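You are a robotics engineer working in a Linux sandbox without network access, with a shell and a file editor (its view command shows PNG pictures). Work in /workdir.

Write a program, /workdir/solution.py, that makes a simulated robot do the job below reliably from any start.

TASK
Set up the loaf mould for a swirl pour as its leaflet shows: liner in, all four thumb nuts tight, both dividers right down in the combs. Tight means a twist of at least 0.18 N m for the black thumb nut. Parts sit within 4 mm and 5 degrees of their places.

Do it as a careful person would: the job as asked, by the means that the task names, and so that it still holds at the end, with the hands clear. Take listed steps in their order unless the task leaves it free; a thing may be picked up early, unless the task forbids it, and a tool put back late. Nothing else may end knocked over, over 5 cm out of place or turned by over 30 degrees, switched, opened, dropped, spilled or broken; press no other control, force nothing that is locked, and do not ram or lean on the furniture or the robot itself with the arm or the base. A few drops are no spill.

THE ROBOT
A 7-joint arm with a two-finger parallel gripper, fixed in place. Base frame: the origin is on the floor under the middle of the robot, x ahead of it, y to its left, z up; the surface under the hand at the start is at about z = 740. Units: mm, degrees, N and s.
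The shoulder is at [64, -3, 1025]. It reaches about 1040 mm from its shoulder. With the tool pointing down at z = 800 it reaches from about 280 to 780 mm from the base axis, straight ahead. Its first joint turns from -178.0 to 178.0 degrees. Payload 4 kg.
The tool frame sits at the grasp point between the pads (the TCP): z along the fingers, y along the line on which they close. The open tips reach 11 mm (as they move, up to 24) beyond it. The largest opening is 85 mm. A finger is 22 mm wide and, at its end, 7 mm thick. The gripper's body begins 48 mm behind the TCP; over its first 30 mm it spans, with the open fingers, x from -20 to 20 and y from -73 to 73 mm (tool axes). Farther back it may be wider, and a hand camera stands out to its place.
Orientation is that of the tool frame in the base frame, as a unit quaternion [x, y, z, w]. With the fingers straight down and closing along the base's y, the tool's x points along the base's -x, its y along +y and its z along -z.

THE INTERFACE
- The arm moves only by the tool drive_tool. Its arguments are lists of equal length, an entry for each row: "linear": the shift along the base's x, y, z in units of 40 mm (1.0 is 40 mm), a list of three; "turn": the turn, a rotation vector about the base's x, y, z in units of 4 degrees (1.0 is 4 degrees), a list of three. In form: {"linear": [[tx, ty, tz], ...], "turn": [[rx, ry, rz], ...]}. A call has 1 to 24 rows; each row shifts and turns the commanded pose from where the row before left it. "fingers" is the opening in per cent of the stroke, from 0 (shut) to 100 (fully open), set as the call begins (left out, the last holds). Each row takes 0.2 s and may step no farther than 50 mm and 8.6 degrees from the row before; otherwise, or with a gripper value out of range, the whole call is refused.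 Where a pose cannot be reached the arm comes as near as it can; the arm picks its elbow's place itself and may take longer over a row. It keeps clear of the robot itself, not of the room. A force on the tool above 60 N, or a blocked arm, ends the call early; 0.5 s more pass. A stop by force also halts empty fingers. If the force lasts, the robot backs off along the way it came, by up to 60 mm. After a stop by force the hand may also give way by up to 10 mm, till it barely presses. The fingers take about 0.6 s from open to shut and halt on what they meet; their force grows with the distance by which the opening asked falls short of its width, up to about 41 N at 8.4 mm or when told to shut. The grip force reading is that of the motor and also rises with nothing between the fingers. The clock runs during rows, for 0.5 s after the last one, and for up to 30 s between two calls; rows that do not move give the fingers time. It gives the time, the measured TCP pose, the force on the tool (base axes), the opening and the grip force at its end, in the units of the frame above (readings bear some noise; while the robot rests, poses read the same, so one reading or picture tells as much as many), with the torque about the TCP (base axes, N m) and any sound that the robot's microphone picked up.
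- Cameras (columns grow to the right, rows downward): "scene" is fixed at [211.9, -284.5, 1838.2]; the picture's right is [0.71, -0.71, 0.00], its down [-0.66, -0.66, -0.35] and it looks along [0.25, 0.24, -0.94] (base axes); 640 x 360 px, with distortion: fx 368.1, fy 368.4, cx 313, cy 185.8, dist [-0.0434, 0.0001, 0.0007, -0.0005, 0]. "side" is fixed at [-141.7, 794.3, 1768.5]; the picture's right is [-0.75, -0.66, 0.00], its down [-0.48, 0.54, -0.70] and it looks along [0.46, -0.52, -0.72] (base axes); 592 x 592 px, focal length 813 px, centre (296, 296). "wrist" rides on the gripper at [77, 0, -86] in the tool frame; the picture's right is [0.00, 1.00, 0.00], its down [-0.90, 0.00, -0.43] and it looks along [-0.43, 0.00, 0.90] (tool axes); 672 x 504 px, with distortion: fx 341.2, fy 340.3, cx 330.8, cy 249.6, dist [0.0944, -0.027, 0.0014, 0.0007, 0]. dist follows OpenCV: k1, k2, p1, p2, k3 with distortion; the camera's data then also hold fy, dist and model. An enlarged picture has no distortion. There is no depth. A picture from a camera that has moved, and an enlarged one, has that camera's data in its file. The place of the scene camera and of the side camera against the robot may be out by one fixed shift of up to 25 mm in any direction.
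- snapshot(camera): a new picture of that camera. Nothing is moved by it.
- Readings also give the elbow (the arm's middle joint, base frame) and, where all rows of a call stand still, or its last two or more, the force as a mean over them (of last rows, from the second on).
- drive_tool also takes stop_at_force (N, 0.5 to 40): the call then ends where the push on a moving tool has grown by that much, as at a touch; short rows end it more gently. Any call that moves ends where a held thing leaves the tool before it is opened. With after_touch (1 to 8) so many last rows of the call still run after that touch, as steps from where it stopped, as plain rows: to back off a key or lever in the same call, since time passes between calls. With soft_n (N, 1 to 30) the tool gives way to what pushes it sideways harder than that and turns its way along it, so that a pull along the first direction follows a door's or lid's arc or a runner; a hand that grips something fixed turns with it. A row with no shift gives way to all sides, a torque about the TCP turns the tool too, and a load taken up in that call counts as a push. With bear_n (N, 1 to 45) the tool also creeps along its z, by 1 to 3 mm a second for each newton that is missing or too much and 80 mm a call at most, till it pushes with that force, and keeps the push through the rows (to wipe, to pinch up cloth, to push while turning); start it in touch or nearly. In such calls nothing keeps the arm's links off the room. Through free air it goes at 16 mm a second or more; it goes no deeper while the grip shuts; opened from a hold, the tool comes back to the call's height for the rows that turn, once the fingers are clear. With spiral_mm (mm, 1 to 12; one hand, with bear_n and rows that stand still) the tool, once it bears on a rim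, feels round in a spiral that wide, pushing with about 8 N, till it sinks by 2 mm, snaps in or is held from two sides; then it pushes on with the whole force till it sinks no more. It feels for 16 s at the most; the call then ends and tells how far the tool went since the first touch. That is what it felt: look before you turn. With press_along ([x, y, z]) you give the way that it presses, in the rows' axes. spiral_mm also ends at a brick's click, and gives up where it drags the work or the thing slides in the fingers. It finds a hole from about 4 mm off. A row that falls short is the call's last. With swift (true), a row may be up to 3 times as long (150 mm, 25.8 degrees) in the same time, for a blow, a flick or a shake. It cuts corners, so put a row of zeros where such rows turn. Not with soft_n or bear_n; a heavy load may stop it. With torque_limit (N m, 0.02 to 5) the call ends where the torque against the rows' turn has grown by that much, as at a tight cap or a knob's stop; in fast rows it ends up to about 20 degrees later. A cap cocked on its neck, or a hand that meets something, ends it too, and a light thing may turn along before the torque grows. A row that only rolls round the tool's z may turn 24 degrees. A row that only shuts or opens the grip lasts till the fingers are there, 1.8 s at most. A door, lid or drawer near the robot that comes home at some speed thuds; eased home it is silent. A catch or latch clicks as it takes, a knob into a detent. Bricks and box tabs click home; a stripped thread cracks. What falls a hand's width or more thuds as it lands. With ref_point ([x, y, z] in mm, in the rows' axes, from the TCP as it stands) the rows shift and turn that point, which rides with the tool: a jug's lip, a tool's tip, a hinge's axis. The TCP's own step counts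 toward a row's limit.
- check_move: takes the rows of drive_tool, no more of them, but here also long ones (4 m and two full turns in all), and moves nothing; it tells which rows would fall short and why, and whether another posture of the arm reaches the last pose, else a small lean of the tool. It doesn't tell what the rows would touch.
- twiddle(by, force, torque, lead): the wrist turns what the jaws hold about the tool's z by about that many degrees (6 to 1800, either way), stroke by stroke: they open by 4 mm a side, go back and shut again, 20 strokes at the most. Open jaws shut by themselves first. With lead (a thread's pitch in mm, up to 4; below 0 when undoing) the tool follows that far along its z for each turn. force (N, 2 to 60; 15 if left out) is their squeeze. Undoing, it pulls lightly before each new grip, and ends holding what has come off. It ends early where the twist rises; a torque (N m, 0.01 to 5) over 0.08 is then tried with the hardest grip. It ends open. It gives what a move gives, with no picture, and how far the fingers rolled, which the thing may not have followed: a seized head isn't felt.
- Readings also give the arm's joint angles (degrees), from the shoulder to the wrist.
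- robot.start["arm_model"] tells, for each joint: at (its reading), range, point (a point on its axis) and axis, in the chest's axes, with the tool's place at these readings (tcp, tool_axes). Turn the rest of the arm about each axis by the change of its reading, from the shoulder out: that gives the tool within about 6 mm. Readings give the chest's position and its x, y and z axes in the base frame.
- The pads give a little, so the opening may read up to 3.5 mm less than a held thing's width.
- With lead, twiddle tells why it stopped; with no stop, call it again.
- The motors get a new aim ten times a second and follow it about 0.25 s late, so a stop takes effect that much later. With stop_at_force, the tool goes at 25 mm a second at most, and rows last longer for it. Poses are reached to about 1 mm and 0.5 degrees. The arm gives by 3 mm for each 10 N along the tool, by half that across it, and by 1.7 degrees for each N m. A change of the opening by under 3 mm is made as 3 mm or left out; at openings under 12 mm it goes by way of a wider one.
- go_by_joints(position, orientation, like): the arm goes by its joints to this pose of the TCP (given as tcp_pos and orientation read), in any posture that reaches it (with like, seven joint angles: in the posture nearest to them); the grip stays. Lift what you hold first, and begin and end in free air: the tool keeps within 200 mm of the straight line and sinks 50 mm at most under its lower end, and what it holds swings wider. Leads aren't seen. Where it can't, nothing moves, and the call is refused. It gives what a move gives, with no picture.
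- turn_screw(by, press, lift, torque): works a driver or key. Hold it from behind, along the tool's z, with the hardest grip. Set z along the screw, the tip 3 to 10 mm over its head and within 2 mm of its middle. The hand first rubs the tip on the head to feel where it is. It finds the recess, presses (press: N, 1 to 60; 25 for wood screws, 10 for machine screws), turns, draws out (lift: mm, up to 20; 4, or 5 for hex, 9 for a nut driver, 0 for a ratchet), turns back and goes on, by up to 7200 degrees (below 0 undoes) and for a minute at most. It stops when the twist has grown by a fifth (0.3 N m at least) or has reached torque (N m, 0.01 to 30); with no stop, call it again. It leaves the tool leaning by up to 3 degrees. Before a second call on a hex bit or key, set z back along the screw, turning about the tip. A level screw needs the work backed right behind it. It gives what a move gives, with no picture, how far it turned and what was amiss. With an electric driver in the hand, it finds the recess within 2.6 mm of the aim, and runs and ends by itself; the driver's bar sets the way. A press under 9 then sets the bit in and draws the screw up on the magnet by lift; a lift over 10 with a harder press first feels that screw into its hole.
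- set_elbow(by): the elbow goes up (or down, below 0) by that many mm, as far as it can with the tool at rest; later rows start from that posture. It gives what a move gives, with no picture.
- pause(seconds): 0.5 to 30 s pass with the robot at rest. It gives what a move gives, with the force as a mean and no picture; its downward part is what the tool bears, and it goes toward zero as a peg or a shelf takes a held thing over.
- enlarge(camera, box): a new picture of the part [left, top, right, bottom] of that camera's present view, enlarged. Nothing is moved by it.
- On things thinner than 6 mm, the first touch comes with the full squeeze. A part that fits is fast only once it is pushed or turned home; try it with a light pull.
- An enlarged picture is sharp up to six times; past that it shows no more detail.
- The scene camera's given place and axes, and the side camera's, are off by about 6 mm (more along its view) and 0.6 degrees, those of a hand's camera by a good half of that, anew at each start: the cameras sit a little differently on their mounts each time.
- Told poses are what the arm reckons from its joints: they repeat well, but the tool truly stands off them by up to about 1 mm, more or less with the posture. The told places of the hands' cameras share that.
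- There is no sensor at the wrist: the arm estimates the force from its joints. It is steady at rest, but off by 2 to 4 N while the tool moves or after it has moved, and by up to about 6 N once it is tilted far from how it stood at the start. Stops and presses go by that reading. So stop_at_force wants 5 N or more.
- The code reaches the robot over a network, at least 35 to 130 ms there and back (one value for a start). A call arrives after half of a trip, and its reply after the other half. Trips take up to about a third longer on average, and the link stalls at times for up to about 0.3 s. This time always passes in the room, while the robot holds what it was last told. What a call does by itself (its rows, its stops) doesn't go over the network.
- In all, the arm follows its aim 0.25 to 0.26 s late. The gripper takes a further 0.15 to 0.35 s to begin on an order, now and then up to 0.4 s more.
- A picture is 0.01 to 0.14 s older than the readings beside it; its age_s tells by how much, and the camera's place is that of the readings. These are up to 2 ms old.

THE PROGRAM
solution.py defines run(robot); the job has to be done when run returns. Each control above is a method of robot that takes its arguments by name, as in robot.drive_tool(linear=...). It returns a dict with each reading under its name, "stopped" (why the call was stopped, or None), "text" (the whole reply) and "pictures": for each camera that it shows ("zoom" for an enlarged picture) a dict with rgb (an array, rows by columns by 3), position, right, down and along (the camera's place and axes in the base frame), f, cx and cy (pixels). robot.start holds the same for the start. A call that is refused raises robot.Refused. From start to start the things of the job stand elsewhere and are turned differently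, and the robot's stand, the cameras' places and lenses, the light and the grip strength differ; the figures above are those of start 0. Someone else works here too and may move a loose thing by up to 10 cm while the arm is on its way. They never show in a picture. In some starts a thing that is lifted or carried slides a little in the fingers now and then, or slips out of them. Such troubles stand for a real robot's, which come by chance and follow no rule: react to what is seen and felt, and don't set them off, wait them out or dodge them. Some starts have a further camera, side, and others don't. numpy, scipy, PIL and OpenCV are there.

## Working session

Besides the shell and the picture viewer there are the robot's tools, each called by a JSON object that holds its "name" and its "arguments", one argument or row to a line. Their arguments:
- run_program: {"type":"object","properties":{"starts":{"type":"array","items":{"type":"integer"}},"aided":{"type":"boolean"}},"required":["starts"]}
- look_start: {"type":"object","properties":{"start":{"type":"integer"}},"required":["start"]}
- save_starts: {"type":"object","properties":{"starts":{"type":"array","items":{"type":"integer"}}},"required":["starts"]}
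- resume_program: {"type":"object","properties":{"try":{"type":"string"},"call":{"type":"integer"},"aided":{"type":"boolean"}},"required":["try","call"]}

Start 0 reads:
t: 0.0
tcp_pos: [316.6, 333.4, 1074.2]
orientation: [0.0, 1.0, 0.0, 0.0]
wrist_force: [0.0, 0.0, 0.0]
moment: [0.0, 0.0, 0.0]
finger_gap: 85.2
grip_force: 0.0
joint angles: [50.7, 15.2, -2.1, 83.4, 0.5, 81.4, 127.2]
elbow: [134.1, 81.8, 1431.0]
chest position: [-0.0, -0.1, 1024.8]
chest axes: [[1.0, 0.0, 0.0], [0.0, 1.0, 0.0], [0.0, 0.0, 1.0]]
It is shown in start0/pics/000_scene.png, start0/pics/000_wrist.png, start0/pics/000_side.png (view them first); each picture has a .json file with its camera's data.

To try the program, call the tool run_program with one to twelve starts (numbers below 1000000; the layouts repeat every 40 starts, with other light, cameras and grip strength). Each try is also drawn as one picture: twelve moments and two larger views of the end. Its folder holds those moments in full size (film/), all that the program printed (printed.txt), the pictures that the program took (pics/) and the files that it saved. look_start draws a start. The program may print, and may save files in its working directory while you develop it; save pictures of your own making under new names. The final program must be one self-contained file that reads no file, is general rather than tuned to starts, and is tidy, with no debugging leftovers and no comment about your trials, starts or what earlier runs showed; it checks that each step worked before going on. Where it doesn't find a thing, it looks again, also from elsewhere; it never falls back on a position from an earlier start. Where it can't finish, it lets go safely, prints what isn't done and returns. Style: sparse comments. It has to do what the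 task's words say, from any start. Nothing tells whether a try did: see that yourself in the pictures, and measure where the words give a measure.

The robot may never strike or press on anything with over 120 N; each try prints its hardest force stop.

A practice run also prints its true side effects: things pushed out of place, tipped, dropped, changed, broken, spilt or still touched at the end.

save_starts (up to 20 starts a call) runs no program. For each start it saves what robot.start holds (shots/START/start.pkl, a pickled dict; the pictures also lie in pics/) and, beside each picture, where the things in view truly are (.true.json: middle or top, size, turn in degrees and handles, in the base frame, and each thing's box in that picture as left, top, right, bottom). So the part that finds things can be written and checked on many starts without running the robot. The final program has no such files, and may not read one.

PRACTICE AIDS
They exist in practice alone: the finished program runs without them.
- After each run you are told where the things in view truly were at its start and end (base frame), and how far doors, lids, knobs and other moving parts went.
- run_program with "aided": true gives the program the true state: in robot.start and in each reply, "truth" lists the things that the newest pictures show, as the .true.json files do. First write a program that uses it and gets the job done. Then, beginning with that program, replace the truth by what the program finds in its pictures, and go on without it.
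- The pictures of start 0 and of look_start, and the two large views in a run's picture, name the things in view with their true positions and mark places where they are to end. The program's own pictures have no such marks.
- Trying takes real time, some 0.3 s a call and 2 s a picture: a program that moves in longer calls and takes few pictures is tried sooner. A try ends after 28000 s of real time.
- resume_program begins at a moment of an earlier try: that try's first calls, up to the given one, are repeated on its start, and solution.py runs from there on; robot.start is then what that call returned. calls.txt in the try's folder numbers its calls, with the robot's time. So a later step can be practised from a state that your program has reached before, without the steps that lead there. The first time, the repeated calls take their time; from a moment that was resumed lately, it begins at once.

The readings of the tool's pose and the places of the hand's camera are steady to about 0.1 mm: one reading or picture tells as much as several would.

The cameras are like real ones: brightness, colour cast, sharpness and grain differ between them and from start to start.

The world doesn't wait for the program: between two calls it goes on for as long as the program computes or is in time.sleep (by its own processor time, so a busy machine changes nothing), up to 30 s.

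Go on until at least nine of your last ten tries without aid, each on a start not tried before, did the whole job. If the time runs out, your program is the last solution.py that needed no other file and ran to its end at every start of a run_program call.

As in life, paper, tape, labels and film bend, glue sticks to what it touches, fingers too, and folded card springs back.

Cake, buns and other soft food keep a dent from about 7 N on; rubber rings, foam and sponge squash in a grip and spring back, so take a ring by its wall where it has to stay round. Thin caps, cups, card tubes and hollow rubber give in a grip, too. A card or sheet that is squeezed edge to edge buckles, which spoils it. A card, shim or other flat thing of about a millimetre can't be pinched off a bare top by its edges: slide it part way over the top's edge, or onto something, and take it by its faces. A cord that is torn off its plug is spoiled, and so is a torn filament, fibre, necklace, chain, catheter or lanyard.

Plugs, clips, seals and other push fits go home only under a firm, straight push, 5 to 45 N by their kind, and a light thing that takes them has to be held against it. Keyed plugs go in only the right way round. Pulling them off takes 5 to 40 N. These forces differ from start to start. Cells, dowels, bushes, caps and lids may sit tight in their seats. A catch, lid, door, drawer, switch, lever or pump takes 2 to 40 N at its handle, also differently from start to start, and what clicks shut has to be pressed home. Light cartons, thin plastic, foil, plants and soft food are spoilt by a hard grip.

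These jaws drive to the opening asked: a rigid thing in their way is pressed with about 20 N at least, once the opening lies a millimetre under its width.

```bash
cd /workdir; ls -laR . | head -50; cat start0/pics/*.json
```

```text
.:
total 16
drwxr-xr-x  4 agent agent 4096 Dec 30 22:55 .
drwxr-xr-x 22 root  root  4096 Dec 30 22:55 ..
drwxr-xr-x  2 agent agent 4096 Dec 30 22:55 pics
drwxr-xr-x  3 agent agent 4096 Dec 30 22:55 start0

./pics:
total 8
drwxr-xr-x 2 agent agent 4096 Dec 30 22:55 .
drwxr-xr-x 4 agent agent 4096 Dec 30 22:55 ..

./start0:
total 12
drwxr-xr-x 3 agent agent 4096 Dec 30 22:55 .
drwxr-xr-x 4 agent agent 4096 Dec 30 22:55 ..
drwxr-xr-x 2 agent agent 4096 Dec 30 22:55 pics

./start0/pics:
total 1400
drwxr-xr-x 2 agent agent   4096 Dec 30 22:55 .
drwxr-xr-x 3 agent agent   4096 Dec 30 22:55 ..
-rw-r--r-- 1 agent agent    276 Jan  1  1970 000_scene.json
-rw-r--r-- 1 agent agent 389744 Jan  1  1970 000_scene.png
-rw-r--r-- 1 agent agent    198 Jan  1  1970 000_side.json
-rw-r--r-- 1 agent agent 537027 Jan  1  1970 000_side.png
-rw-r--r-- 1 agent agent    271 Jan  1  1970 000_wrist.json
-rw-r--r-- 1 agent agent 478980 Jan  1  1970 000_wrist.png
{"position": [211.9, -284.5, 1838.2], "right": [0.7061, -0.7081, 0.0], "down": [-0.6642, -0.6623, -0.3468], "along": [0.2456, 0.2449, -0.9379], "f": 368.1, "cx": 313.0, "cy": 185.8, "fy": 368.4, "dist": [-0.0434, 0.0001, 0.0007, -0.0005, 0], "model": "radial", "age_s": 0.031}{"position": [-141.7, 794.3, 1768.5], "right": [-0.7475, -0.6643, 0.0], "down": [-0.4765, 0.5362, -0.6968], "along": [0.4629, -0.5208, -0.7173], "f": 813.3, "cx": 296.0, "cy": 296.0, "age_s": 0.049}{"position": [240.5, 332.6, 1160.7], "right": [-0.0007, 1.0, -0.0002], "down": [0.9029, 0.0008, 0.4301], "along": [0.4301, 0.0002, -0.9029], "f":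 341.2, "cx": 330.8, "cy": 249.6, "fy": 340.3, "dist": [0.0944, -0.027, 0.0014, 0.0007, 0], "model": "radial", "age_s": 0.048}
```

View /workdir/start0/pics/000_scene.png

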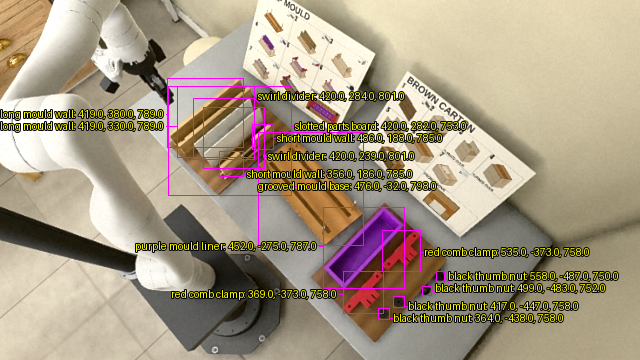

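View /workdir/start0/pics/000_wrist.png

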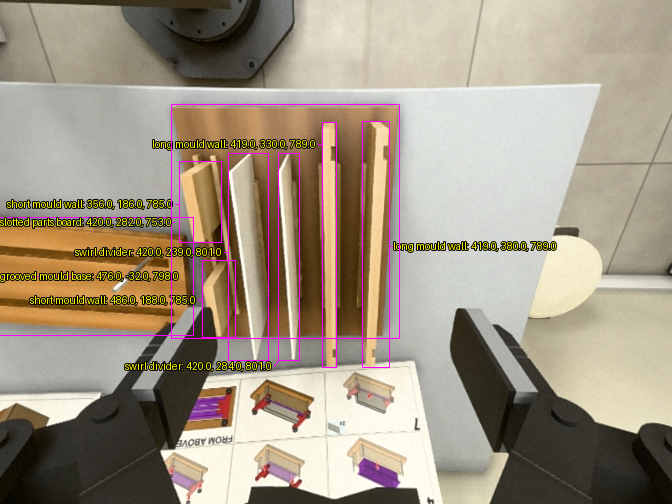

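View /workdir/start0/pics/000_side.png

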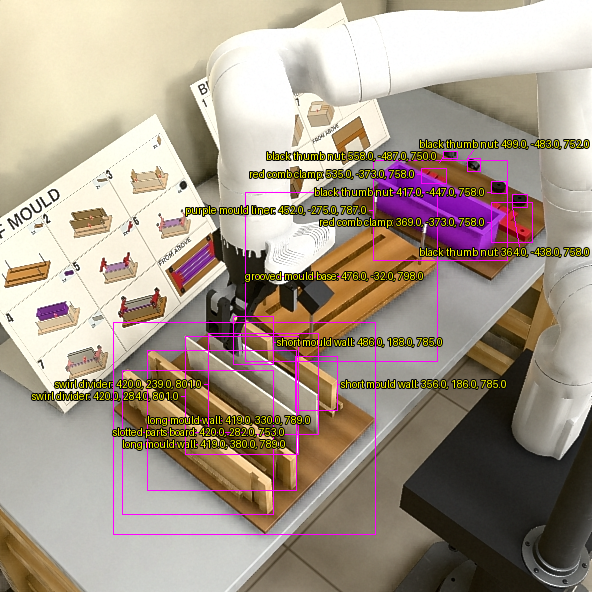

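{"name": "save_starts", "arguments": {
  "starts": [0,1,2,3,4,5,6,7,8,9,10,11,12,13,14,15,16,17,18,19]
}}

```text
shots/0: start.pkl, pics/000_scene.true.json, pics/000_wrist.true.json, pics/000_side.true.json
shots/1: start.pkl, pics/000_scene.true.json, pics/000_wrist.true.json, pics/000_side.true.json
shots/2: start.pkl, pics/000_scene.true.json, pics/000_wrist.true.json, pics/000_side.true.json
shots/3: start.pkl, pics/000_scene.true.json, pics/000_wrist.true.json, pics/000_side.true.json
shots/4: start.pkl, pics/000_scene.true.json, pics/000_wrist.true.json, pics/000_side.true.json
shots/5: start.pkl, pics/000_scene.true.json, pics/000_wrist.true.json, pics/000_side.true.json
shots/6: start.pkl, pics/000_scene.true.json, pics/000_wrist.true.json, pics/000_side.true.json
shots/7: start.pkl, pics/000_scene.true.json, pics/000_wrist.true.json, pics/000_side.true.json
shots/8: start.pkl, pics/000_scene.true.json, pics/000_wrist.true.json, pics/000_side.true.json
shots/9: start.pkl, pics/000_scene.true.json, pics/000_wrist.true.json, pics/000_side.true.json
shots/10: start.pkl, pics/000_scene.true.json, pics/000_wrist.true.json, pics/000_side.true.json
shots/11: start.pkl, pics/000_scene.true.json, pics/000_wrist.true.json, pics/000_side.true.json
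shots/12: start.pkl, pics/000_scene.true.json, pics/000_wrist.true.json, pics/000_side.true.json
shots/13: start.pkl, pics/000_scene.true.json, pics/000_wrist.true.json, pics/000_side.true.json
shots/14: start.pkl, pics/000_scene.true.json, pics/000_wrist.true.json, pics/000_side.true.json
shots/15: start.pkl, pics/000_scene.true.json, pics/000_wrist.true.json, pics/000_side.true.json
shots/16: start.pkl, pics/000_scene.true.json, pics/000_wrist.true.json, pics/000_side.true.json
shots/17: start.pkl, pics/000_scene.true.json, pics/000_wrist.true.json, pics/000_side.true.json
shots/18: start.pkl, pics/000_scene.true.json, pics/000_wrist.true.json, pics/000_side.true.json
shots/19: start.pkl, pics/000_scene.true.json, pics/000_wrist.true.json, pics/000_side.true.json
```

```bash
cd /workdir; ls; ls shots shots/0 shots/0/pics; nproc; free -g; python3 -c "import cv2, scipy, numpy; print(cv2.__version__, scipy.__version__, numpy.__version__)"; python3 --version
```

```text
pics
shots
start0
shots:
0
1
10
11
12
13
14
15
16
17
18
19
2
3
4
5
6
7
8
9

shots/0:
pics
start.pkl

shots/0/pics:
000_scene.json
000_scene.png
000_scene.true.json
000_side.json
000_side.png
000_side.true.json
000_wrist.json
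000_wrist.png
000_wrist.true.json
2
               total        used        free      shared  buff/cache   available
Mem:               3           0           3           0           0           3
Swap:              0           0           0
4.12.0 1.16.1 2.3.5
Python 3.13.15
```

{"name": "save_starts", "arguments": {
  "starts": [20,21,22,23,24,25,26,27,28,29,30,31,32,33,34,35,36,37,38,39]
}}

```text
shots/20: start.pkl, pics/000_scene.true.json, pics/000_wrist.true.json, pics/000_side.true.json
shots/21: start.pkl, pics/000_scene.true.json, pics/000_wrist.true.json, pics/000_side.true.json
shots/22: start.pkl, pics/000_scene.true.json, pics/000_wrist.true.json, pics/000_side.true.json
shots/23: start.pkl, pics/000_scene.true.json, pics/000_wrist.true.json, pics/000_side.true.json
shots/24: start.pkl, pics/000_scene.true.json, pics/000_wrist.true.json, pics/000_side.true.json
shots/25: start.pkl, pics/000_scene.true.json, pics/000_wrist.true.json, pics/000_side.true.json
shots/26: start.pkl, pics/000_scene.true.json, pics/000_wrist.true.json, pics/000_side.true.json
shots/27: start.pkl, pics/000_scene.true.json, pics/000_wrist.true.json, pics/000_side.true.json
shots/28: start.pkl, pics/000_scene.true.json, pics/000_wrist.true.json, pics/000_side.true.json
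shots/29: start.pkl, pics/000_scene.true.json, pics/000_wrist.true.json, pics/000_side.true.json
shots/30: start.pkl, pics/000_scene.true.json, pics/000_wrist.true.json, pics/000_side.true.json
shots/31: start.pkl, pics/000_scene.true.json, pics/000_wrist.true.json, pics/000_side.true.json
shots/32: start.pkl, pics/000_scene.true.json, pics/000_wrist.true.json, pics/000_side.true.json
shots/33: start.pkl, pics/000_scene.true.json, pics/000_wrist.true.json, pics/000_side.true.json
shots/34: start.pkl, pics/000_scene.true.json, pics/000_wrist.true.json, pics/000_side.true.json
shots/35: start.pkl, pics/000_scene.true.json, pics/000_wrist.true.json, pics/000_side.true.json
shots/36: start.pkl, pics/000_scene.true.json, pics/000_wrist.true.json, pics/000_side.true.json
shots/37: start.pkl, pics/000_scene.true.json, pics/000_wrist.true.json, pics/000_side.true.json
shots/38: start.pkl, pics/000_scene.true.json, pics/000_wrist.true.json, pics/000_side.true.json
shots/39: start.pkl, pics/000_scene.true.json, pics/000_wrist.true.json, pics/000_side.true.json
```

```bash
cd /workdir; cat shots/0/pics/000_scene.true.json; echo; python3 -c "
import pickle
d=pickle.load(open('shots/0/start.pkl','rb'))
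for k,v in d.items():
    if k=='pictures':
        for c,p in v.items(): print(c,{a:(b.shape if hasattr(b,'shape') and a=='rgb' else b) for a,b in p.items()})
    else: print(k,v)
"
```

```text
{"time_s": 0.0, "things": [{"name": "grooved mould base", "centre": [476.0, -32.0, 798.0], "size": [330.0, 150.0, 117.0], "yaw": -95.0, "tilt": 0, "foot_top_z": [740.0, 857.0], "box": [258, 132, 363, 245]}, {"name": "purple mould liner", "centre": [452.0, -275.0, 787.0], "size": [77.0, 245.0, 73.0], "yaw": -90.0, "tilt": 0, "foot_top_z": [751.0, 824.0], "box": [323, 207, 404, 288]}, {"name": "long mould wall", "centre": [419.0, 380.0, 789.0], "size": [290.0, 12.0, 77.0], "yaw": 1.0, "tilt": 0, "foot_top_z": [751.0, 828.0], "box": [167, 78, 243, 147]}, {"name": "short mould wall", "centre": [356.0, 186.0, 785.0], "size": [12.0, 74.0, 69.0], "yaw": -89.0, "tilt": 0, "foot_top_z": [751.0, 820.0], "box": [219, 151, 243, 176]}, {"name": "red comb clamp", "centre": [369.0, -373.0, 758.0], "size": [51.0, 144.0, 14.0], "yaw": -90.0, "tilt": 0, "foot_top_z": [751.0, 765.0], "box": [343, 271, 383, 313]}, {"name": "swirl divider", "centre": [420.0, 284.0, 801.0], "size": [223.0, 3.0, 100.0], "yaw": 1.0, "tilt": 2, "foot_top_z": [751.0, 851.0], "box": [193, 98, 254, 159]}, {"name": "long mould wall", "centre": [419.0, 330.0, 789.0], "size": [290.0, 12.0, 77.0], "yaw": 1.0, "tilt": 0, "foot_top_z": [751.0, 828.0], "box": [177, 86, 254, 157]}, {"name": "short mould wall", "centre": [486.0, 188.0, 785.0], "size": [12.0, 74.0, 69.0], "yaw": -89.0, "tilt": 0, "foot_top_z": [751.0, 820.0], "box": [252, 124, 273, 149]}, {"name": "red comb clamp", "centre": [535.0, -373.0, 758.0], "size": [51.0, 144.0, 14.0], "yaw": -90.0, "tilt": 0, "foot_top_z": [751.0, 765.0], "box": [382, 230, 420, 271]}, {"name":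 "swirl divider", "centre": [420.0, 239.0, 801.0], "size": [223.0, 3.0, 100.0], "yaw": 1.0, "tilt": 2, "foot_top_z": [751.0, 851.0], "box": [203, 107, 264, 168]}, {"name": "black thumb nut", "centre": [364.0, -438.0, 758.0], "size": [28.0, 28.0, 15.0], "yaw": -76.0, "tilt": 0, "foot_top_z": [751.0, 766.0], "box": [378, 308, 389, 319]}, {"name": "black thumb nut", "centre": [417.0, -447.0, 758.0], "size": [28.0, 28.0, 15.0], "yaw": 0.0, "tilt": 0, "foot_top_z": [751.0, 766.0], "box": [393, 296, 404, 307]}, {"name": "black thumb nut", "centre": [499.0, -483.0, 752.0], "size": [28.0, 28.0, 15.0], "yaw": 162.0, "tilt": 60, "foot_top_z": [733.0, 772.0], "box": [422, 286, 431, 295]}, {"name": "black thumb nut", "centre": [558.0, -487.0, 750.0], "size": [28.0, 28.0, 15.0], "yaw": -63.0, "tilt": 33, "foot_top_z": [735.0, 765.0], "box": [436, 271, 444, 281]}, {"name": "slotted parts board", "centre": [420.0, 282.0, 753.0], "size": [250.0, 320.0, 27.0], "yaw": -89.0, "tilt": 0, "foot_top_z": [740.0, 767.0], "box": [168, 86, 291, 195]}]}
stopped None
text t: 0.0
tcp_pos: [316.6, 333.4, 1074.2]
orientation: [0.0, 1.0, 0.0, 0.0]
wrist_force: [0.0, 0.0, 0.0]
moment: [0.0, 0.0, 0.0]
finger_gap: 85.2
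grip_force: 0.0
joint angles: [50.7, 15.2, -2.1, 83.4, 0.5, 81.4, 127.2]
elbow: [134.1, 81.8, 1431.0]
chest position: [-0.0, -0.1, 1024.8]
chest axes: [[1.0, 0.0, 0.0], [0.0, 1.0, 0.0], [0.0, 0.0, 1.0]]
t 0.0
tcp_pos [316.6, 333.4, 1074.2]
orientation [0.0, 1.0, 0.0, 0.0]
wrist_force [0.0, 0.0, 0.0]
moment [0.0, 0.0, 0.0]
finger_gap 85.2
grip_force 0.0
joint angles [50.7, 15.2, -2.1, 83.4, 0.5, 81.4, 127.2]
elbow [134.1, 81.8, 1431.0]
chest position [-0.0, -0.1, 1024.8]
chest axes [[1.0, 0.0, 0.0], [0.0, 1.0, 0.0], [0.0, 0.0, 1.0]]
scene {'position': array([ 211.9, -284.5, 1838.2]), 'right': array([ 0.7061, -0.7081,  0.    ]), 'down': array([-0.6642, -0.6623, -0.3468]), 'along': array([ 0.2456,  0.2449, -0.9379]), 'f': 368.1, 'cx': 313.0, 'cy': 185.8, 'fy': 368.4, 'dist': array([-0.0434,  0.0001,  0.0007, -0.0005,  0.    ]), 'model': 'radial', 'age_s': 0.031, 'rgb': (360, 640, 3)}
wrist {'position': array([ 240.5,  332.6, 1160.7]), 'right': array([-7.e-04,  1.e+00, -2.e-04]), 'down': array([9.029e-01, 8.000e-04, 4.301e-01]), 'along': array([ 4.301e-01,  2.000e-04, -9.029e-01]), 'f': 341.2, 'cx': 330.8, 'cy': 249.6, 'fy': 340.3, 'dist': array([ 0.0944, -0.027 ,  0.0014,  0.0007,  0.    ]), 'model': 'radial', 'age_s': 0.048, 'rgb': (504, 672, 3)}
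side {'position': array([-141.7,  794.3, 1768.5]), 'right': array([-0.7475, -0.6643,  0.    ]), 'down': array([-0.4765,  0.5362, -0.6968]), 'along': array([ 0.4629, -0.5208, -0.7173]), 'f': 813.3, 'cx': 296.0, 'cy': 296.0, 'age_s': 0.049, 'rgb': (592, 592, 3)}
arm_model {'at': [50.69, 15.2, -2.05, 83.41, 0.54, 81.4, 127.25], 'range': [[-175.0, 175.0], [-126.0, 126.0], [-175.0, 175.0], [2.0, 145.0], [-175.0, 175.0], [-117.0, 117.0], [-175.0, 175.0]], 'point': [[60.0, 0.0, -128.4], [64.2, -3.4, 0.0], [104.0, 35.2, 203.0], [133.9, 81.7, 406.1], [253.6, 249.7, 375.0], [316.8, 333.2, 359.2], [316.7, 333.3, 191.7]], 'axis': [[0.0, 0.0, 1.0], [-0.7737, 0.6335, 0.0], [-0.166, -0.2028, -0.965], [-0.7951, 0.6063, 0.0094], [-0.5984, -0.7871, 0.1494], [-0.796, 0.6052, 0.0], [-0.0001, -0.0001, 1.0]], 'slides': [False, False, False, False, False, False, False], 'tcp': [316.7, 333.3, 49.7], 'tool_axes': [[-1.0, 0.0, -0.0001], [0.0, 1.0, 0.0001], [0.0001, 0.0001, -1.0]]}
```

```bash
cd /workdir; cat > mont.py <<'E'
import sys, cv2, numpy as np
def mont(files, cols, out, scale=1.0, labels=None):
    ims=[cv2.imread(f) if isinstance(f,str) else f for f in files]
    h=max(i.shape[0] for i in ims); w=max(i.shape[1] for i in ims)
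    rows=(len(ims)+cols-1)//cols
    M=np.zeros((rows*h,cols*w,3),np.uint8)
    for k,i in enumerate(ims):
        i=i.copy()
        if labels: cv2.putText(i,str(labels[k]),(5,20),0,0.6,(0,255,0),2)
        M[k//cols*h:k//cols*h+i.shape[0],k%cols*w:k%cols*w+i.shape[1]]=i
    if scale!=1: M=cv2.resize(M,None,fx=scale,fy=scale,interpolation=cv2.INTER_AREA if scale<1 else cv2.INTER_CUBIC)
    cv2.imwrite(out,M)
if __name__=='__main__':
    mont(sys.argv[4:],int(sys.argv[2]),sys.argv[1],float(sys.argv[3]),[f.split('/')[-1][:-4] for f in sys.argv[4:]])
E
mkdir -p v; python3 -c "
from mont import mont
mont([f'shots/{i}/pics/000_scene.png' for i in range(12)],3,'v/a.png',1.0,list(range(12)))
"
python3 - <<'E'
import json
for s in range(40):
    T={}
    allt=[]
    for c in ['scene','wrist','side']:
        try: t=json.load(open(f'/workdir/shots/{s}/pics/000_{c}.true.json'))['things']
        except: continue
        for x in t:
            k=(x['name'],tuple(x['centre']))
            if k not in T: T[k]=x
    print(s, len(T), [ (x['name'][:7],x['centre'],x['yaw']) for x in T.values() if x['name'] in('grooved mould base','purple mould liner','slotted parts board')], sorted(set(k[0] for k in T)) if s==0 else '')
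E
```

```text
0 15 [('grooved', [476.0, -32.0, 798.0], -95.0), ('purple ', [452.0, -275.0, 787.0], -90.0), ('slotted', [420.0, 282.0, 753.0], -89.0)] ['black thumb nut', 'grooved mould base', 'long mould wall', 'purple mould liner', 'red comb clamp', 'short mould wall', 'slotted parts board', 'swirl divider']
1 15 [('grooved', [624.0, -38.0, 798.0], -89.0), ('purple ', [574.0, -274.0, 787.0], -90.0), ('slotted', [582.0, 292.0, 753.0], -94.0)] 
2 16 [('grooved', [468.0, -40.0, 798.0], -88.0), ('purple ', [424.0, -285.0, 787.0], -87.0), ('slotted', [423.0, 290.0, 753.0], -91.0)] 
3 16 [('grooved', [453.0, -121.0, 798.0], -99.0), ('purple ', [443.0, -369.0, 787.0], -88.0), ('slotted', [508.0, 206.0, 753.0], -95.0)] 
4 16 [('grooved', [545.0, -29.0, 798.0], -90.0), ('purple ', [545.0, -278.0, 787.0], -87.0)] 
5 15 [('grooved', [572.0, -130.0, 798.0], -90.0), ('purple ', [552.0, -375.0, 787.0], -90.0), ('slotted', [527.0, 177.0, 753.0], -90.0)] 
6 15 [('grooved', [489.0, -107.0, 798.0], -94.0), ('purple ', [507.0, -381.0, 787.0], -95.0), ('slotted', [543.0, 210.0, 753.0], -90.0)] 
7 15 [('grooved', [530.0, 16.0, 798.0], -90.0), ('purple ', [584.0, -236.0, 787.0], -95.0), ('slotted', [575.0, 348.0, 753.0], -91.0)] 
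8 15 [('grooved', [572.0, 20.0, 798.0], -90.0), ('purple ', [563.0, -226.0, 787.0], -94.0)] 
9 16 [('grooved', [566.0, -89.0, 798.0], -88.0), ('purple ', [548.0, -336.0, 787.0], -87.0), ('slotted', [602.0, 247.0, 753.0], -98.0)] 
10 16 [('grooved', [497.0, -19.0, 798.0], -86.0), ('purple ', [470.0, -277.0, 787.0], -85.0), ('slotted', [536.0, 302.0, 753.0], -92.0)] 
11 15 [('grooved', [560.0, -45.0, 798.0], -93.0), ('purple ', [551.0, -285.0, 787.0], -92.0)] 
12 15 [('grooved', [573.0, 22.0, 798.0], -90.0), ('purple ', [552.0, -225.0, 787.0], -90.0), ('slotted', [576.0, 348.0, 753.0], -83.0)] 
13 16 [('grooved', [422.0, -80.0, 798.0], -90.0), ('purple ', [378.0, -325.0, 787.0], -87.0), ('slotted', [446.0, 238.0, 753.0], -93.0)] 
14 16 [('grooved', [447.0, -28.0, 798.0], -91.0), ('purple ', [458.0, -291.0, 787.0], -97.0)] 
15 15 [('grooved', [561.0, -116.0, 798.0], -84.0), ('purple ', [570.0, -374.0, 787.0], -93.0), ('slotted', [578.0, 207.0, 753.0], -94.0)] 
16 15 [('grooved', [470.0, -135.0, 798.0], -94.0), ('purple ', [445.0, -379.0, 787.0], -87.0), ('slotted', [504.0, 191.0, 753.0], -85.0)] 
17 15 [('grooved', [543.0, -136.0, 798.0], -93.0), ('purple ', [630.0, -381.0, 787.0], 96.0), ('slotted', [580.0, 192.0, 753.0], -84.0)] 
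18 16 [('grooved', [425.0, -89.0, 798.0], -90.0), ('purple ', [484.0, -332.0, 787.0], -92.0), ('slotted', [440.0, 257.0, 753.0], -85.0)] 
19 16 [('grooved', [463.0, 31.0, 798.0], -87.0), ('purple ', [464.0, -222.0, 787.0], -89.0), ('slotted', [434.0, 358.0, 753.0], -93.0)] 
20 16 [('grooved', [425.0, -125.0, 798.0], -105.0), ('purple ', [450.0, -376.0, 787.0], -90.0), ('slotted', [442.0, 208.0, 753.0], -93.0)] 
21 16 [('grooved', [457.0, -34.0, 798.0], -87.0), ('purple ', [461.0, -278.0, 787.0], -87.0), ('slotted', [503.0, 305.0, 753.0], -97.0)] 
22 15 [('grooved', [534.0, -120.0, 798.0], -93.0), ('purple ', [541.0, -365.0, 787.0], -89.0), ('slotted', [531.0, 207.0, 753.0], -85.0)] 
23 15 [('grooved', [522.0, -180.0, 798.0], -90.0), ('purple ', [513.0, -422.0, 787.0], -93.0)] 
24 15 [('grooved', [560.0, -65.0, 798.0], -82.0), ('purple ', [561.0, -322.0, 787.0], -92.0)] 
25 15 [('grooved', [511.0, -121.0, 798.0], -90.0), ('purple ', [522.0, -363.0, 787.0], -91.0)] 
26 16 [('grooved', [504.0, -131.0, 798.0], -96.0), ('purple ', [502.0, -375.0, 787.0], -90.0)] 
27 14 [('grooved', [528.0, -78.0, 798.0], -92.0), ('purple ', [546.0, -326.0, 787.0], -87.0)] 
28 16 [('grooved', [517.0, -177.0, 798.0], -91.0), ('purple ', [481.0, -439.0, 787.0], -87.0), ('slotted', [482.0, 142.0, 753.0], -87.0)] 
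29 15 [('grooved', [554.0, -81.0, 798.0], -90.0), ('purple ', [549.0, -326.0, 787.0], -93.0), ('slotted', [553.0, 256.0, 753.0], -97.0)] 
30 16 [('grooved', [451.0, -76.0, 798.0], -93.0), ('purple ', [503.0, -310.0, 787.0], -94.0)] 
31 16 [('grooved', [464.0, -73.0, 798.0], -102.0), ('purple ', [458.0, -330.0, 787.0], -87.0), ('slotted', [494.0, 255.0, 753.0], -87.0)] 
32 15 [('grooved', [619.0, -40.0, 798.0], -87.0), ('purple ', [637.0, -273.0, 787.0], -91.0)] 
33 16 [('grooved', [471.0, -87.0, 798.0], -89.0), ('purple ', [439.0, -329.0, 787.0], -88.0), ('slotted', [479.0, 232.0, 753.0], -87.0)] 
34 16 [('grooved', [515.0, -149.0, 798.0], -90.0), ('purple ', [483.0, -379.0, 787.0], 89.0), ('slotted', [556.0, 189.0, 753.0], -88.0)] 
35 16 [('grooved', [565.0, 7.0, 798.0], -88.0), ('purple ', [570.0, -230.0, 787.0], -90.0)] 
36 16 [('grooved', [420.0, -81.0, 798.0], -91.0), ('purple ', [411.0, -323.0, 787.0], -87.0), ('slotted', [412.0, 253.0, 753.0], -80.0)] 
37 15 [('grooved', [569.0, -68.0, 798.0], -90.0), ('purple ', [545.0, -322.0, 787.0], -87.0), ('slotted', [598.0, 242.0, 753.0], -90.0)] 
38 15 [('grooved', [584.0, -71.0, 798.0], -90.0), ('purple ', [619.0, -327.0, 787.0], -94.0)] 
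39 15 [('grooved', [435.0, 44.0, 798.0], -91.0), ('purple ', [452.0, -225.0, 787.0], -90.0), ('slotted', [494.0, 361.0, 753.0], -88.0)] 
```

View /workdir/v/a.png

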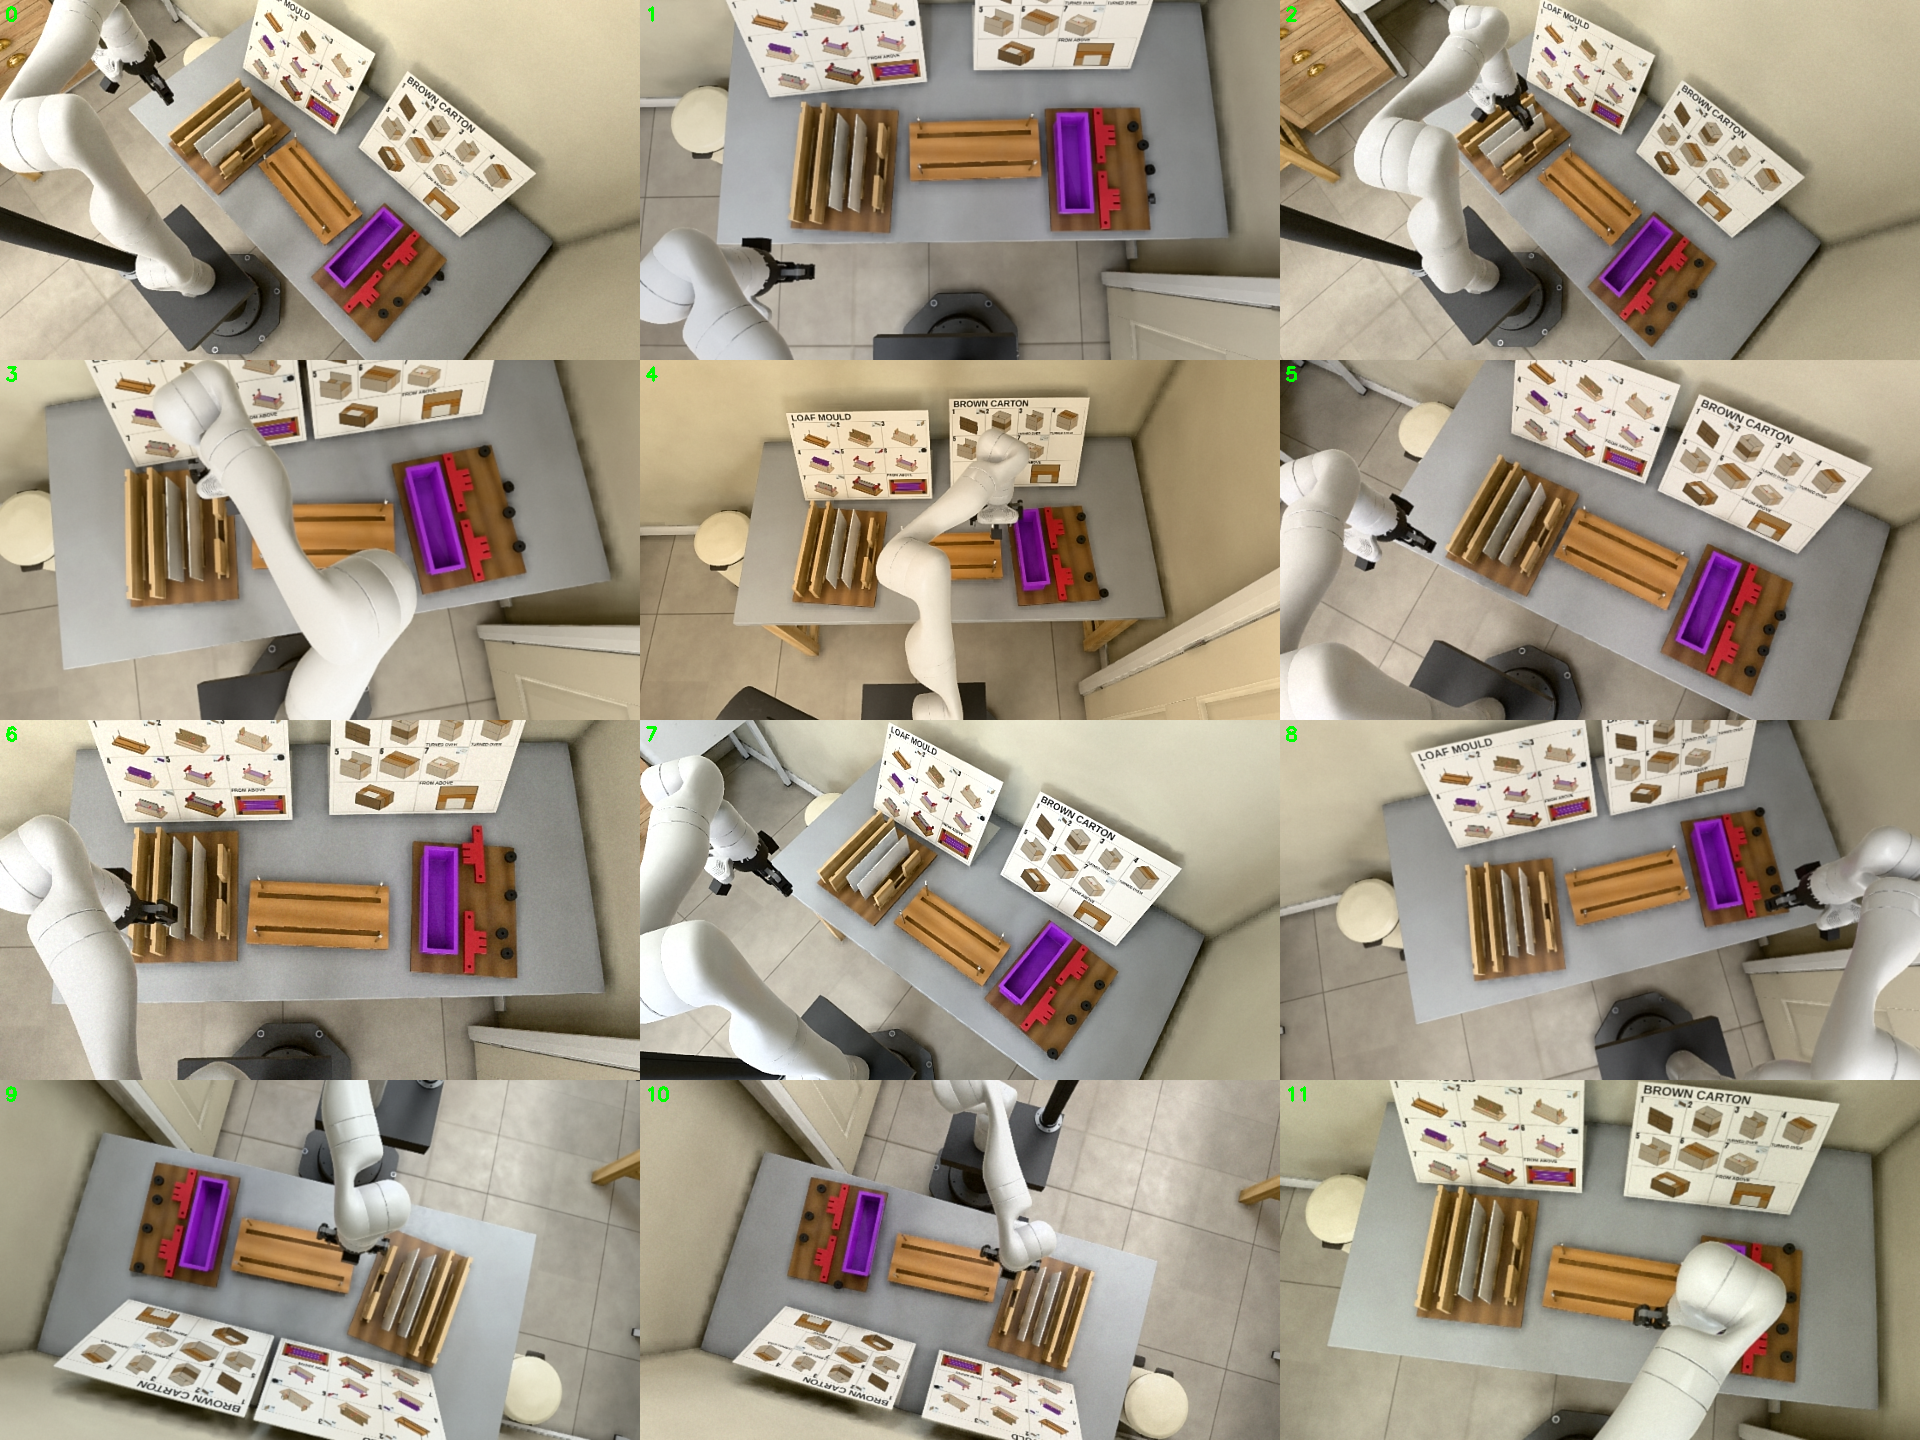

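```bash
cd /workdir; cat > tru.py <<'E'
import json
def truth(s):
    T={}
    for c in ['scene','wrist','side']:
        try: t=json.load(open(f'/workdir/shots/{s}/pics/000_{c}.true.json'))['things']
        except: continue
        for x in t:
            k=(x['name'],tuple(x['centre']))
            if k not in T: T[k]=x
    return list(T.values())
E
python3 - <<'E'
from tru import *
import pickle
names=set()
for s in range(40):
    T=truth(s)
    d=pickle.load(open(f'shots/{s}/start.pkl','rb'))
    print(s,d['tcp_pos'],d['orientation'],d['joint angles'],list(d['pictures']), d['chest position'])
    for n in ['black thumb nut']:
        print('   ',[(list(map(int,x['centre'])),int(x['tilt'])) for x in T if x['name']==n])
    for x in T: names.add((x['name'],tuple(x['size'])))
print(names)
E
```

```text
0 [316.6, 333.4, 1074.2] [0.0, 1.0, 0.0, 0.0] [50.7, 15.2, -2.1, 83.4, 0.5, 81.4, 127.2] ['scene', 'wrist', 'side'] [-0.0, -0.1, 1024.8]
    [([364, -438, 758], 0), ([417, -447, 758], 0), ([499, -483, 752], 60), ([558, -487, 750], 33)]
1 [326.0, 324.3, 1069.1] [0.0, 1.0, 0.0, 0.0] [49.3, 15.1, -1.6, 84.5, 0.4, 80.3, 129.2] ['scene', 'wrist', 'side'] [-0.0, -0.0, 1025.0]
    [([492, -482, 753], 58), ([567, -484, 750], 24), ([629, -468, 758], 0), ([678, -447, 758], 0)]
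2 [419.4, 188.1, 1028.3] [0.0, 1.0, 0.0, 0.0] [-0.8, 18.6, -38.2, 91.9, 11.9, 73.6, 140.6] ['scene', 'wrist', 'side'] [0.1, -0.2, 1025.1]
    [([306, -457, 758], 0), ([399, -459, 758], 0), ([470, -479, 758], 0), ([553, -434, 758], 0)]
3 [542.5, 28.5, 1000.6] [0.0, 1.0, 0.0, 0.0] [-26.9, 35.3, -52.9, 80.2, 28.1, 78.2, 153.4] ['scene', 'wrist', 'side'] [0.2, -0.1, 1024.9]
    [([354, -567, 758], 0), ([437, -562, 758], 0), ([500, -578, 749], 24), ([593, -537, 758], 0)]
4 [523.6, -145.4, 1030.6] [0.0, 1.0, 0.0, 0.0] [7.2, 28.0, 40.7, 78.1, -18.1, 80.4, -146.8] ['scene', 'wrist', 'side'] [0.0, -0.0, 1024.8]
    [([417, -497, 749], 23), ([465, -456, 758], 0), ([590, -448, 758], 0), ([670, -458, 758], 0)]
5 [360.2, 275.8, 1008.1] [0.0, 1.0, 0.0, 0.0] [36.3, 16.1, -8.0, 95.0, 2.4, 69.2, 135.2] ['scene', 'wrist', 'side'] [0.0, 0.0, 1024.9]
    [([447, -547, 758], 0), ([509, -559, 758], 0), ([565, -554, 758], 0), ([612, -568, 758], 0)]
6 [418.0, 191.9, 1090.7] [0.0, 1.0, 0.0, 0.0] [4.6, 15.4, -31.7, 82.6, 8.1, 84.2, 143.9] ['scene', 'wrist', 'side'] [0.0, 0.1, 1024.8]
    [([387, -543, 758], 0), ([434, -536, 758], 0), ([526, -567, 758], 0), ([621, -577, 758], 0)]
7 [303.3, 345.9, 1081.1] [0.0, 1.0, 0.0, 0.0] [53.5, 15.3, -1.6, 82.0, 0.4, 82.6, 124.9] ['scene', 'wrist', 'side'] [0.1, -0.0, 1024.8]
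    [([414, -401, 758], 0), ([520, -400, 758], 0), ([577, -415, 758], 0), ([652, -419, 758], 0)]
8 [400.6, -273.1, 1016.7] [0.001, 1.0, 0.0, 0.0] [-29.5, 19.0, 13.1, 89.3, -4.4, 72.2, -136.9] ['scene', 'wrist', 'side'] [-0.1, -0.0, 1024.8]
    [([461, -389, 758], 0), ([517, -395, 758], 0), ([640, -393, 758], 0), ([697, -422, 758], 0)]
9 [542.6, 41.4, 994.0] [0.003, 1.0, 0.001, 0.001] [-25.6, 35.9, -53.5, 80.9, 28.9, 77.4, 151.0] ['scene', 'wrist', 'side'] [-0.0, -0.0, 1024.8]
    [([451, -513, 758], 0), ([505, -502, 758], 0), ([591, -507, 758], 0), ([700, -499, 758], 0)]
10 [461.3, 138.6, 1022.5] [0.001, 1.0, 0.0, 0.0] [-15.4, 24.9, -50.9, 89.0, 19.8, 75.6, 142.0] ['scene', 'wrist', 'side'] [0.0, 0.1, 1024.8]
    [([364, -458, 758], 0), ([457, -468, 758], 0), ([527, -463, 758], 0), ([637, -318, 758], 0)]
11 [437.9, -140.0, 1090.3] [0.001, 1.0, -0.001, 0.0] [-1.9, 12.6, 24.0, 84.7, -5.1, 83.7, -154.1] ['scene', 'wrist', 'side'] [0.1, -0.2, 1024.7]
    [([439, -452, 758], 0), ([503, -441, 758], 0), ([579, -458, 758], 0), ([699, -453, 758], 0)]
12 [373.8, 256.6, 1065.0] [0.0, 1.0, 0.0, 0.0] [28.4, 14.0, -13.9, 87.3, 3.4, 79.1, 137.5] ['scene', 'wrist', 'side'] [-0.2, -0.1, 1024.8]
    [([447, -397, 758], 0), ([507, -380, 758], 0), ([591, -434, 750], 26), ([705, -436, 749], 22)]
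13 [449.7, 272.3, 1066.3] [0.0, 1.0, 0.0, 0.0] [26.0, 23.7, -14.0, 73.5, 5.6, 83.5, 140.5] ['scene', 'wrist', 'side'] [0.1, 0.0, 1024.7]
    [([284, -503, 758], 0), ([378, -501, 758], 0), ([423, -494, 758], 0), ([545, -477, 758], 0)]
14 [467.3, -76.5, 1044.2] [0.0, 1.0, 0.0, 0.0] [15.4, 16.4, 35.1, 90.0, -9.5, 76.6, -159.2] ['scene', 'wrist', 'side'] [0.0, -0.0, 1024.9]
    [([310, -485, 750], 23), ([403, -458, 758], 0), ([449, -471, 758], 0), ([542, -474, 758], 0)]
15 [453.6, 73.9, 1041.3] [0.0, 1.0, 0.0, 0.0] [-33.2, 25.1, -64.4, 90.5, 22.9, 79.0, 146.4] ['scene', 'wrist', 'side'] [-0.2, 0.0, 1024.8]
    [([430, -539, 758], 0), ([483, -519, 758], 0), ([554, -582, 752], 60), ([709, -537, 758], 0)]
16 [446.6, 301.0, 1036.0] [0.0, 1.0, 0.001, 0.0] [33.0, 25.8, -7.5, 75.1, 3.3, 79.2, 139.6] ['scene', 'wrist', 'side'] [-0.1, -0.1, 1024.8]
    [([347, -597, 753], 90), ([422, -577, 758], 0), ([518, -585, 750], 25), ([565, -582, 750], 24)]
17 [437.1, 141.2, 1079.1] [0.0, 1.0, -0.001, -0.001] [-22.7, 23.6, -64.4, 84.4, 21.2, 85.3, 138.4] ['scene', 'wrist', 'side'] [0.1, 0.1, 1024.7]
    [([426, -550, 758], 0), ([477, -575, 758], 0), ([566, -553, 758], 0), ([661, -575, 758], 0)]
18 [473.9, 266.4, 1028.1] [0.0, 1.0, 0.0, 0.001] [22.7, 27.1, -16.3, 75.5, 7.5, 78.3, 141.2] ['scene', 'wrist', 'side'] [0.0, -0.0, 1024.7]
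    [([374, -543, 753], 90), ([424, -516, 758], 0), ([512, -505, 758], 0), ([587, -520, 758], 0)]
19 [425.3, 174.9, 1004.9] [0.0, 1.0, 0.0, 0.0] [-4.3, 20.2, -40.5, 95.1, 13.8, 69.8, 140.7] ['scene', 'wrist', 'side'] [0.0, -0.0, 1024.7]
    [([315, -437, 750], 37), ([432, -395, 758], 0), ([525, -380, 758], 0), ([582, -380, 758], 0)]
20 [503.2, 177.1, 996.6] [0.0, 1.0, 0.001, 0.0] [-3.4, 30.8, -41.0, 82.2, 20.4, 74.4, 141.0] ['scene', 'wrist', 'side'] [-0.2, 0.0, 1024.8]
    [([333, -584, 750], 26), ([390, -587, 749], 22), ([479, -566, 758], 0), ([600, -553, 758], 0)]
21 [455.0, 65.0, 1027.3] [0.0, 1.0, 0.0, 0.0] [-34.3, 25.8, -64.1, 92.5, 23.7, 76.8, 146.9] ['scene', 'wrist', 'side'] [0.1, 0.1, 1024.7]
    [([383, -513, 747], 180), ([443, -477, 758], 0), ([509, -437, 758], 0), ([591, -493, 753], 90)]
22 [351.5, 296.1, 1046.8] [0.0, 1.0, -0.001, 0.0] [42.8, 15.3, -3.3, 88.4, 0.9, 76.3, 133.8] ['scene', 'wrist', 'side'] [0.0, -0.2, 1024.7]
    [([401, -565, 758], 0), ([487, -528, 758], 0), ([563, -524, 758], 0), ([614, -530, 758], 0)]
23 [273.2, -411.6, 999.0] [0.0, 1.0, 0.0, 0.0] [-61.7, 23.2, 1.7, 85.8, -0.7, 70.9, -116.5] ['scene', 'wrist', 'side'] [0.2, 0.2, 1024.8]
    [([398, -587, 758], 0), ([468, -591, 758], 0), ([538, -595, 758], 0), ([586, -608, 758], 0)]
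24 [390.4, -376.7, 984.0] [-0.001, 1.0, 0.0, 0.0] [-37.7, 29.2, 18.3, 80.2, -9.3, 72.1, -123.3] ['scene', 'wrist', 'side'] [-0.0, -0.0, 1024.8]
    [([408, -514, 758], 0), ([521, -492, 758], 0), ([605, -494, 758], 0), ([695, -511, 758], 0)]
25 [457.8, -164.3, 1035.7] [0.0, 1.0, -0.002, 0.0] [11.5, 21.2, 48.7, 88.7, -16.0, 77.4, -141.2] ['scene', 'wrist', 'side'] [0.1, 0.2, 1024.8]
    [([408, -601, 747], 180), ([459, -538, 758], 0), ([526, -540, 758], 0), ([632, -575, 749], 24)]
26 [435.9, -324.0, 996.2] [0.0, 1.0, 0.0, 0.0] [-31.1, 27.9, 15.7, 79.7, -7.5, 73.5, -132.8] ['scene', 'wrist', 'side'] [-0.1, 0.3, 1024.7]
    [([397, -547, 758], 0), ([458, -553, 758], 0), ([560, -587, 750], 23), ([582, -537, 758], 0)]
27 [434.6, -63.8, 1063.2] [0.0, 1.0, 0.0, 0.0] [-137.7, -40.3, -79.0, 90.8, -39.8, 96.4, -123.4] ['scene', 'wrist', 'side'] [0.0, -0.0, 1024.9]
    [([439, -513, 758], 0), ([521, -499, 758], 0), ([607, -521, 758], 0), ([696, -509, 758], 0)]
28 [474.1, 212.1, 982.6] [0.0, 1.0, 0.0, 0.0] [5.5, 28.1, -33.4, 86.5, 16.0, 70.1, 138.8] ['scene', 'wrist', 'side'] [0.1, 0.2, 1024.8]
    [([346, -602, 758], 0), ([456, -613, 758], 0), ([504, -605, 758], 0), ([647, -620, 758], 0)]
29 [322.8, 327.0, 1059.0] [0.001, 1.0, 0.0, 0.001] [49.4, 15.4, -2.2, 86.0, 0.6, 78.5, 128.3] ['scene', 'wrist', 'side'] [-0.0, 0.1, 1024.8]
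    [([402, -517, 758], 0), ([551, -535, 752], 52), ([609, -507, 758], 0), ([686, -503, 758], 0)]
30 [443.9, -280.8, 1066.7] [0.0, 1.0, 0.0, 0.0] [-19.7, 23.6, 26.5, 74.5, -10.3, 84.2, -134.7] ['scene', 'wrist', 'side'] [0.2, -0.0, 1024.8]
    [([335, -490, 758], 0), ([395, -533, 750], 24), ([460, -530, 752], 57), ([538, -490, 758], 0)]
31 [457.3, 50.3, 1078.6] [-0.001, 1.0, 0.0, 0.001] [-41.5, 39.2, -92.2, 84.9, 39.4, 95.2, 133.1] ['scene', 'wrist', 'side'] [-0.1, -0.0, 1024.7]
    [([354, -533, 758], 0), ([434, -504, 758], 0), ([491, -495, 758], 0), ([589, -537, 753], 90)]
32 [464.2, -180.1, 1011.5] [0.001, 1.0, 0.0, 0.001] [2.5, 22.3, 38.5, 89.4, -14.3, 73.3, -142.0] ['scene', 'wrist', 'side'] [0.0, -0.1, 1024.7]
    [([514, -452, 758], 0), ([573, -484, 752], 59), ([655, -446, 758], 0), ([722, -485, 750], 22)]
33 [425.7, 173.5, 1071.0] [0.0, 1.0, 0.0, 0.0] [0.8, 15.9, -32.7, 86.0, 8.6, 80.6, 146.1] ['scene', 'wrist', 'side'] [-0.0, 0.0, 1024.7]
    [([316, -527, 758], 0), ([395, -519, 758], 0), ([477, -491, 758], 0), ([564, -506, 758], 0)]
34 [537.4, 81.4, 1002.5] [0.0, 1.0, 0.0, 0.0] [-21.3, 36.1, -55.1, 79.7, 29.5, 79.1, 146.1] ['scene', 'wrist', 'side'] [0.0, -0.1, 1024.8]
    [([379, -571, 758], 0), ([467, -555, 758], 0), ([577, -569, 758], 0), ([655, -557, 758], 0)]
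35 [481.9, -251.2, 1016.7] [0.0, 1.0, 0.0, 0.0] [-10.3, 28.1, 33.7, 78.7, -15.5, 77.8, -135.9] ['scene', 'wrist', 'side'] [-0.0, -0.2, 1024.7]
    [([450, -423, 758], 0), ([534, -329, 758], 0), ([605, -402, 758], 0), ([708, -396, 758], 0)]
36 [394.4, 201.2, 1078.7] [0.0, 1.0, 0.0, 0.001] [3.0, 13.9, -36.0, 87.3, 8.2, 81.4, 140.6] ['scene', 'wrist', 'side'] [-0.0, 0.0, 1024.8]
    [([266, -525, 758], 0), ([401, -533, 750], 25), ([455, -493, 758], 0), ([524, -504, 758], 0)]
37 [455.8, 59.8, 1025.6] [0.001, 1.0, 0.001, 0.0] [-35.1, 25.9, -64.1, 92.7, 23.7, 76.5, 147.5] ['scene', 'wrist', 'side'] [0.1, -0.1, 1024.9]
    [([408, -508, 758], 0), ([540, -532, 750], 23), ([604, -489, 758], 0), ([677, -506, 758], 0)]
38 [464.7, -287.4, 1047.4] [-0.001, 1.0, -0.001, 0.001] [-17.3, 27.4, 30.7, 73.2, -13.7, 82.9, -133.1] ['scene', 'wrist', 'side'] [-0.1, 0.0, 1024.9]
    [([507, -516, 758], 0), ([573, -497, 758], 0), ([655, -490, 758], 0), ([741, -490, 758], 0)]
39 [272.4, 324.7, 1047.3] [0.0, 1.0, 0.0, 0.001] [53.4, 11.6, -4.0, 93.3, 0.9, 75.1, 122.5] ['scene', 'wrist', 'side'] [0.0, -0.1, 1024.7]
    [([325, -435, 750], 28), ([427, -410, 758], 0), ([509, -435, 750], 29), ([557, -397, 758], 0)]
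{('grooved mould base', (330.0, 150.0, 117.0)), ('red comb clamp', (51.0, 144.0, 14.0)), ('slotted parts board', (250.0, 320.0, 27.0)), ('purple mould liner', (77.0, 245.0, 73.0)), ('carton leaflet', (420.0, 193.0, 265.0)), ('long mould wall', (290.0, 12.0, 77.0)), ('black thumb nut', (28.0, 28.0, 15.0)), ('loaf mould leaflet', (420.0, 193.0, 265.0)), ('short mould wall', (12.0, 74.0, 69.0)), ('swirl divider', (223.0, 3.0, 100.0)), ('fittings board', (250.0, 320.0, 11.0))}
```

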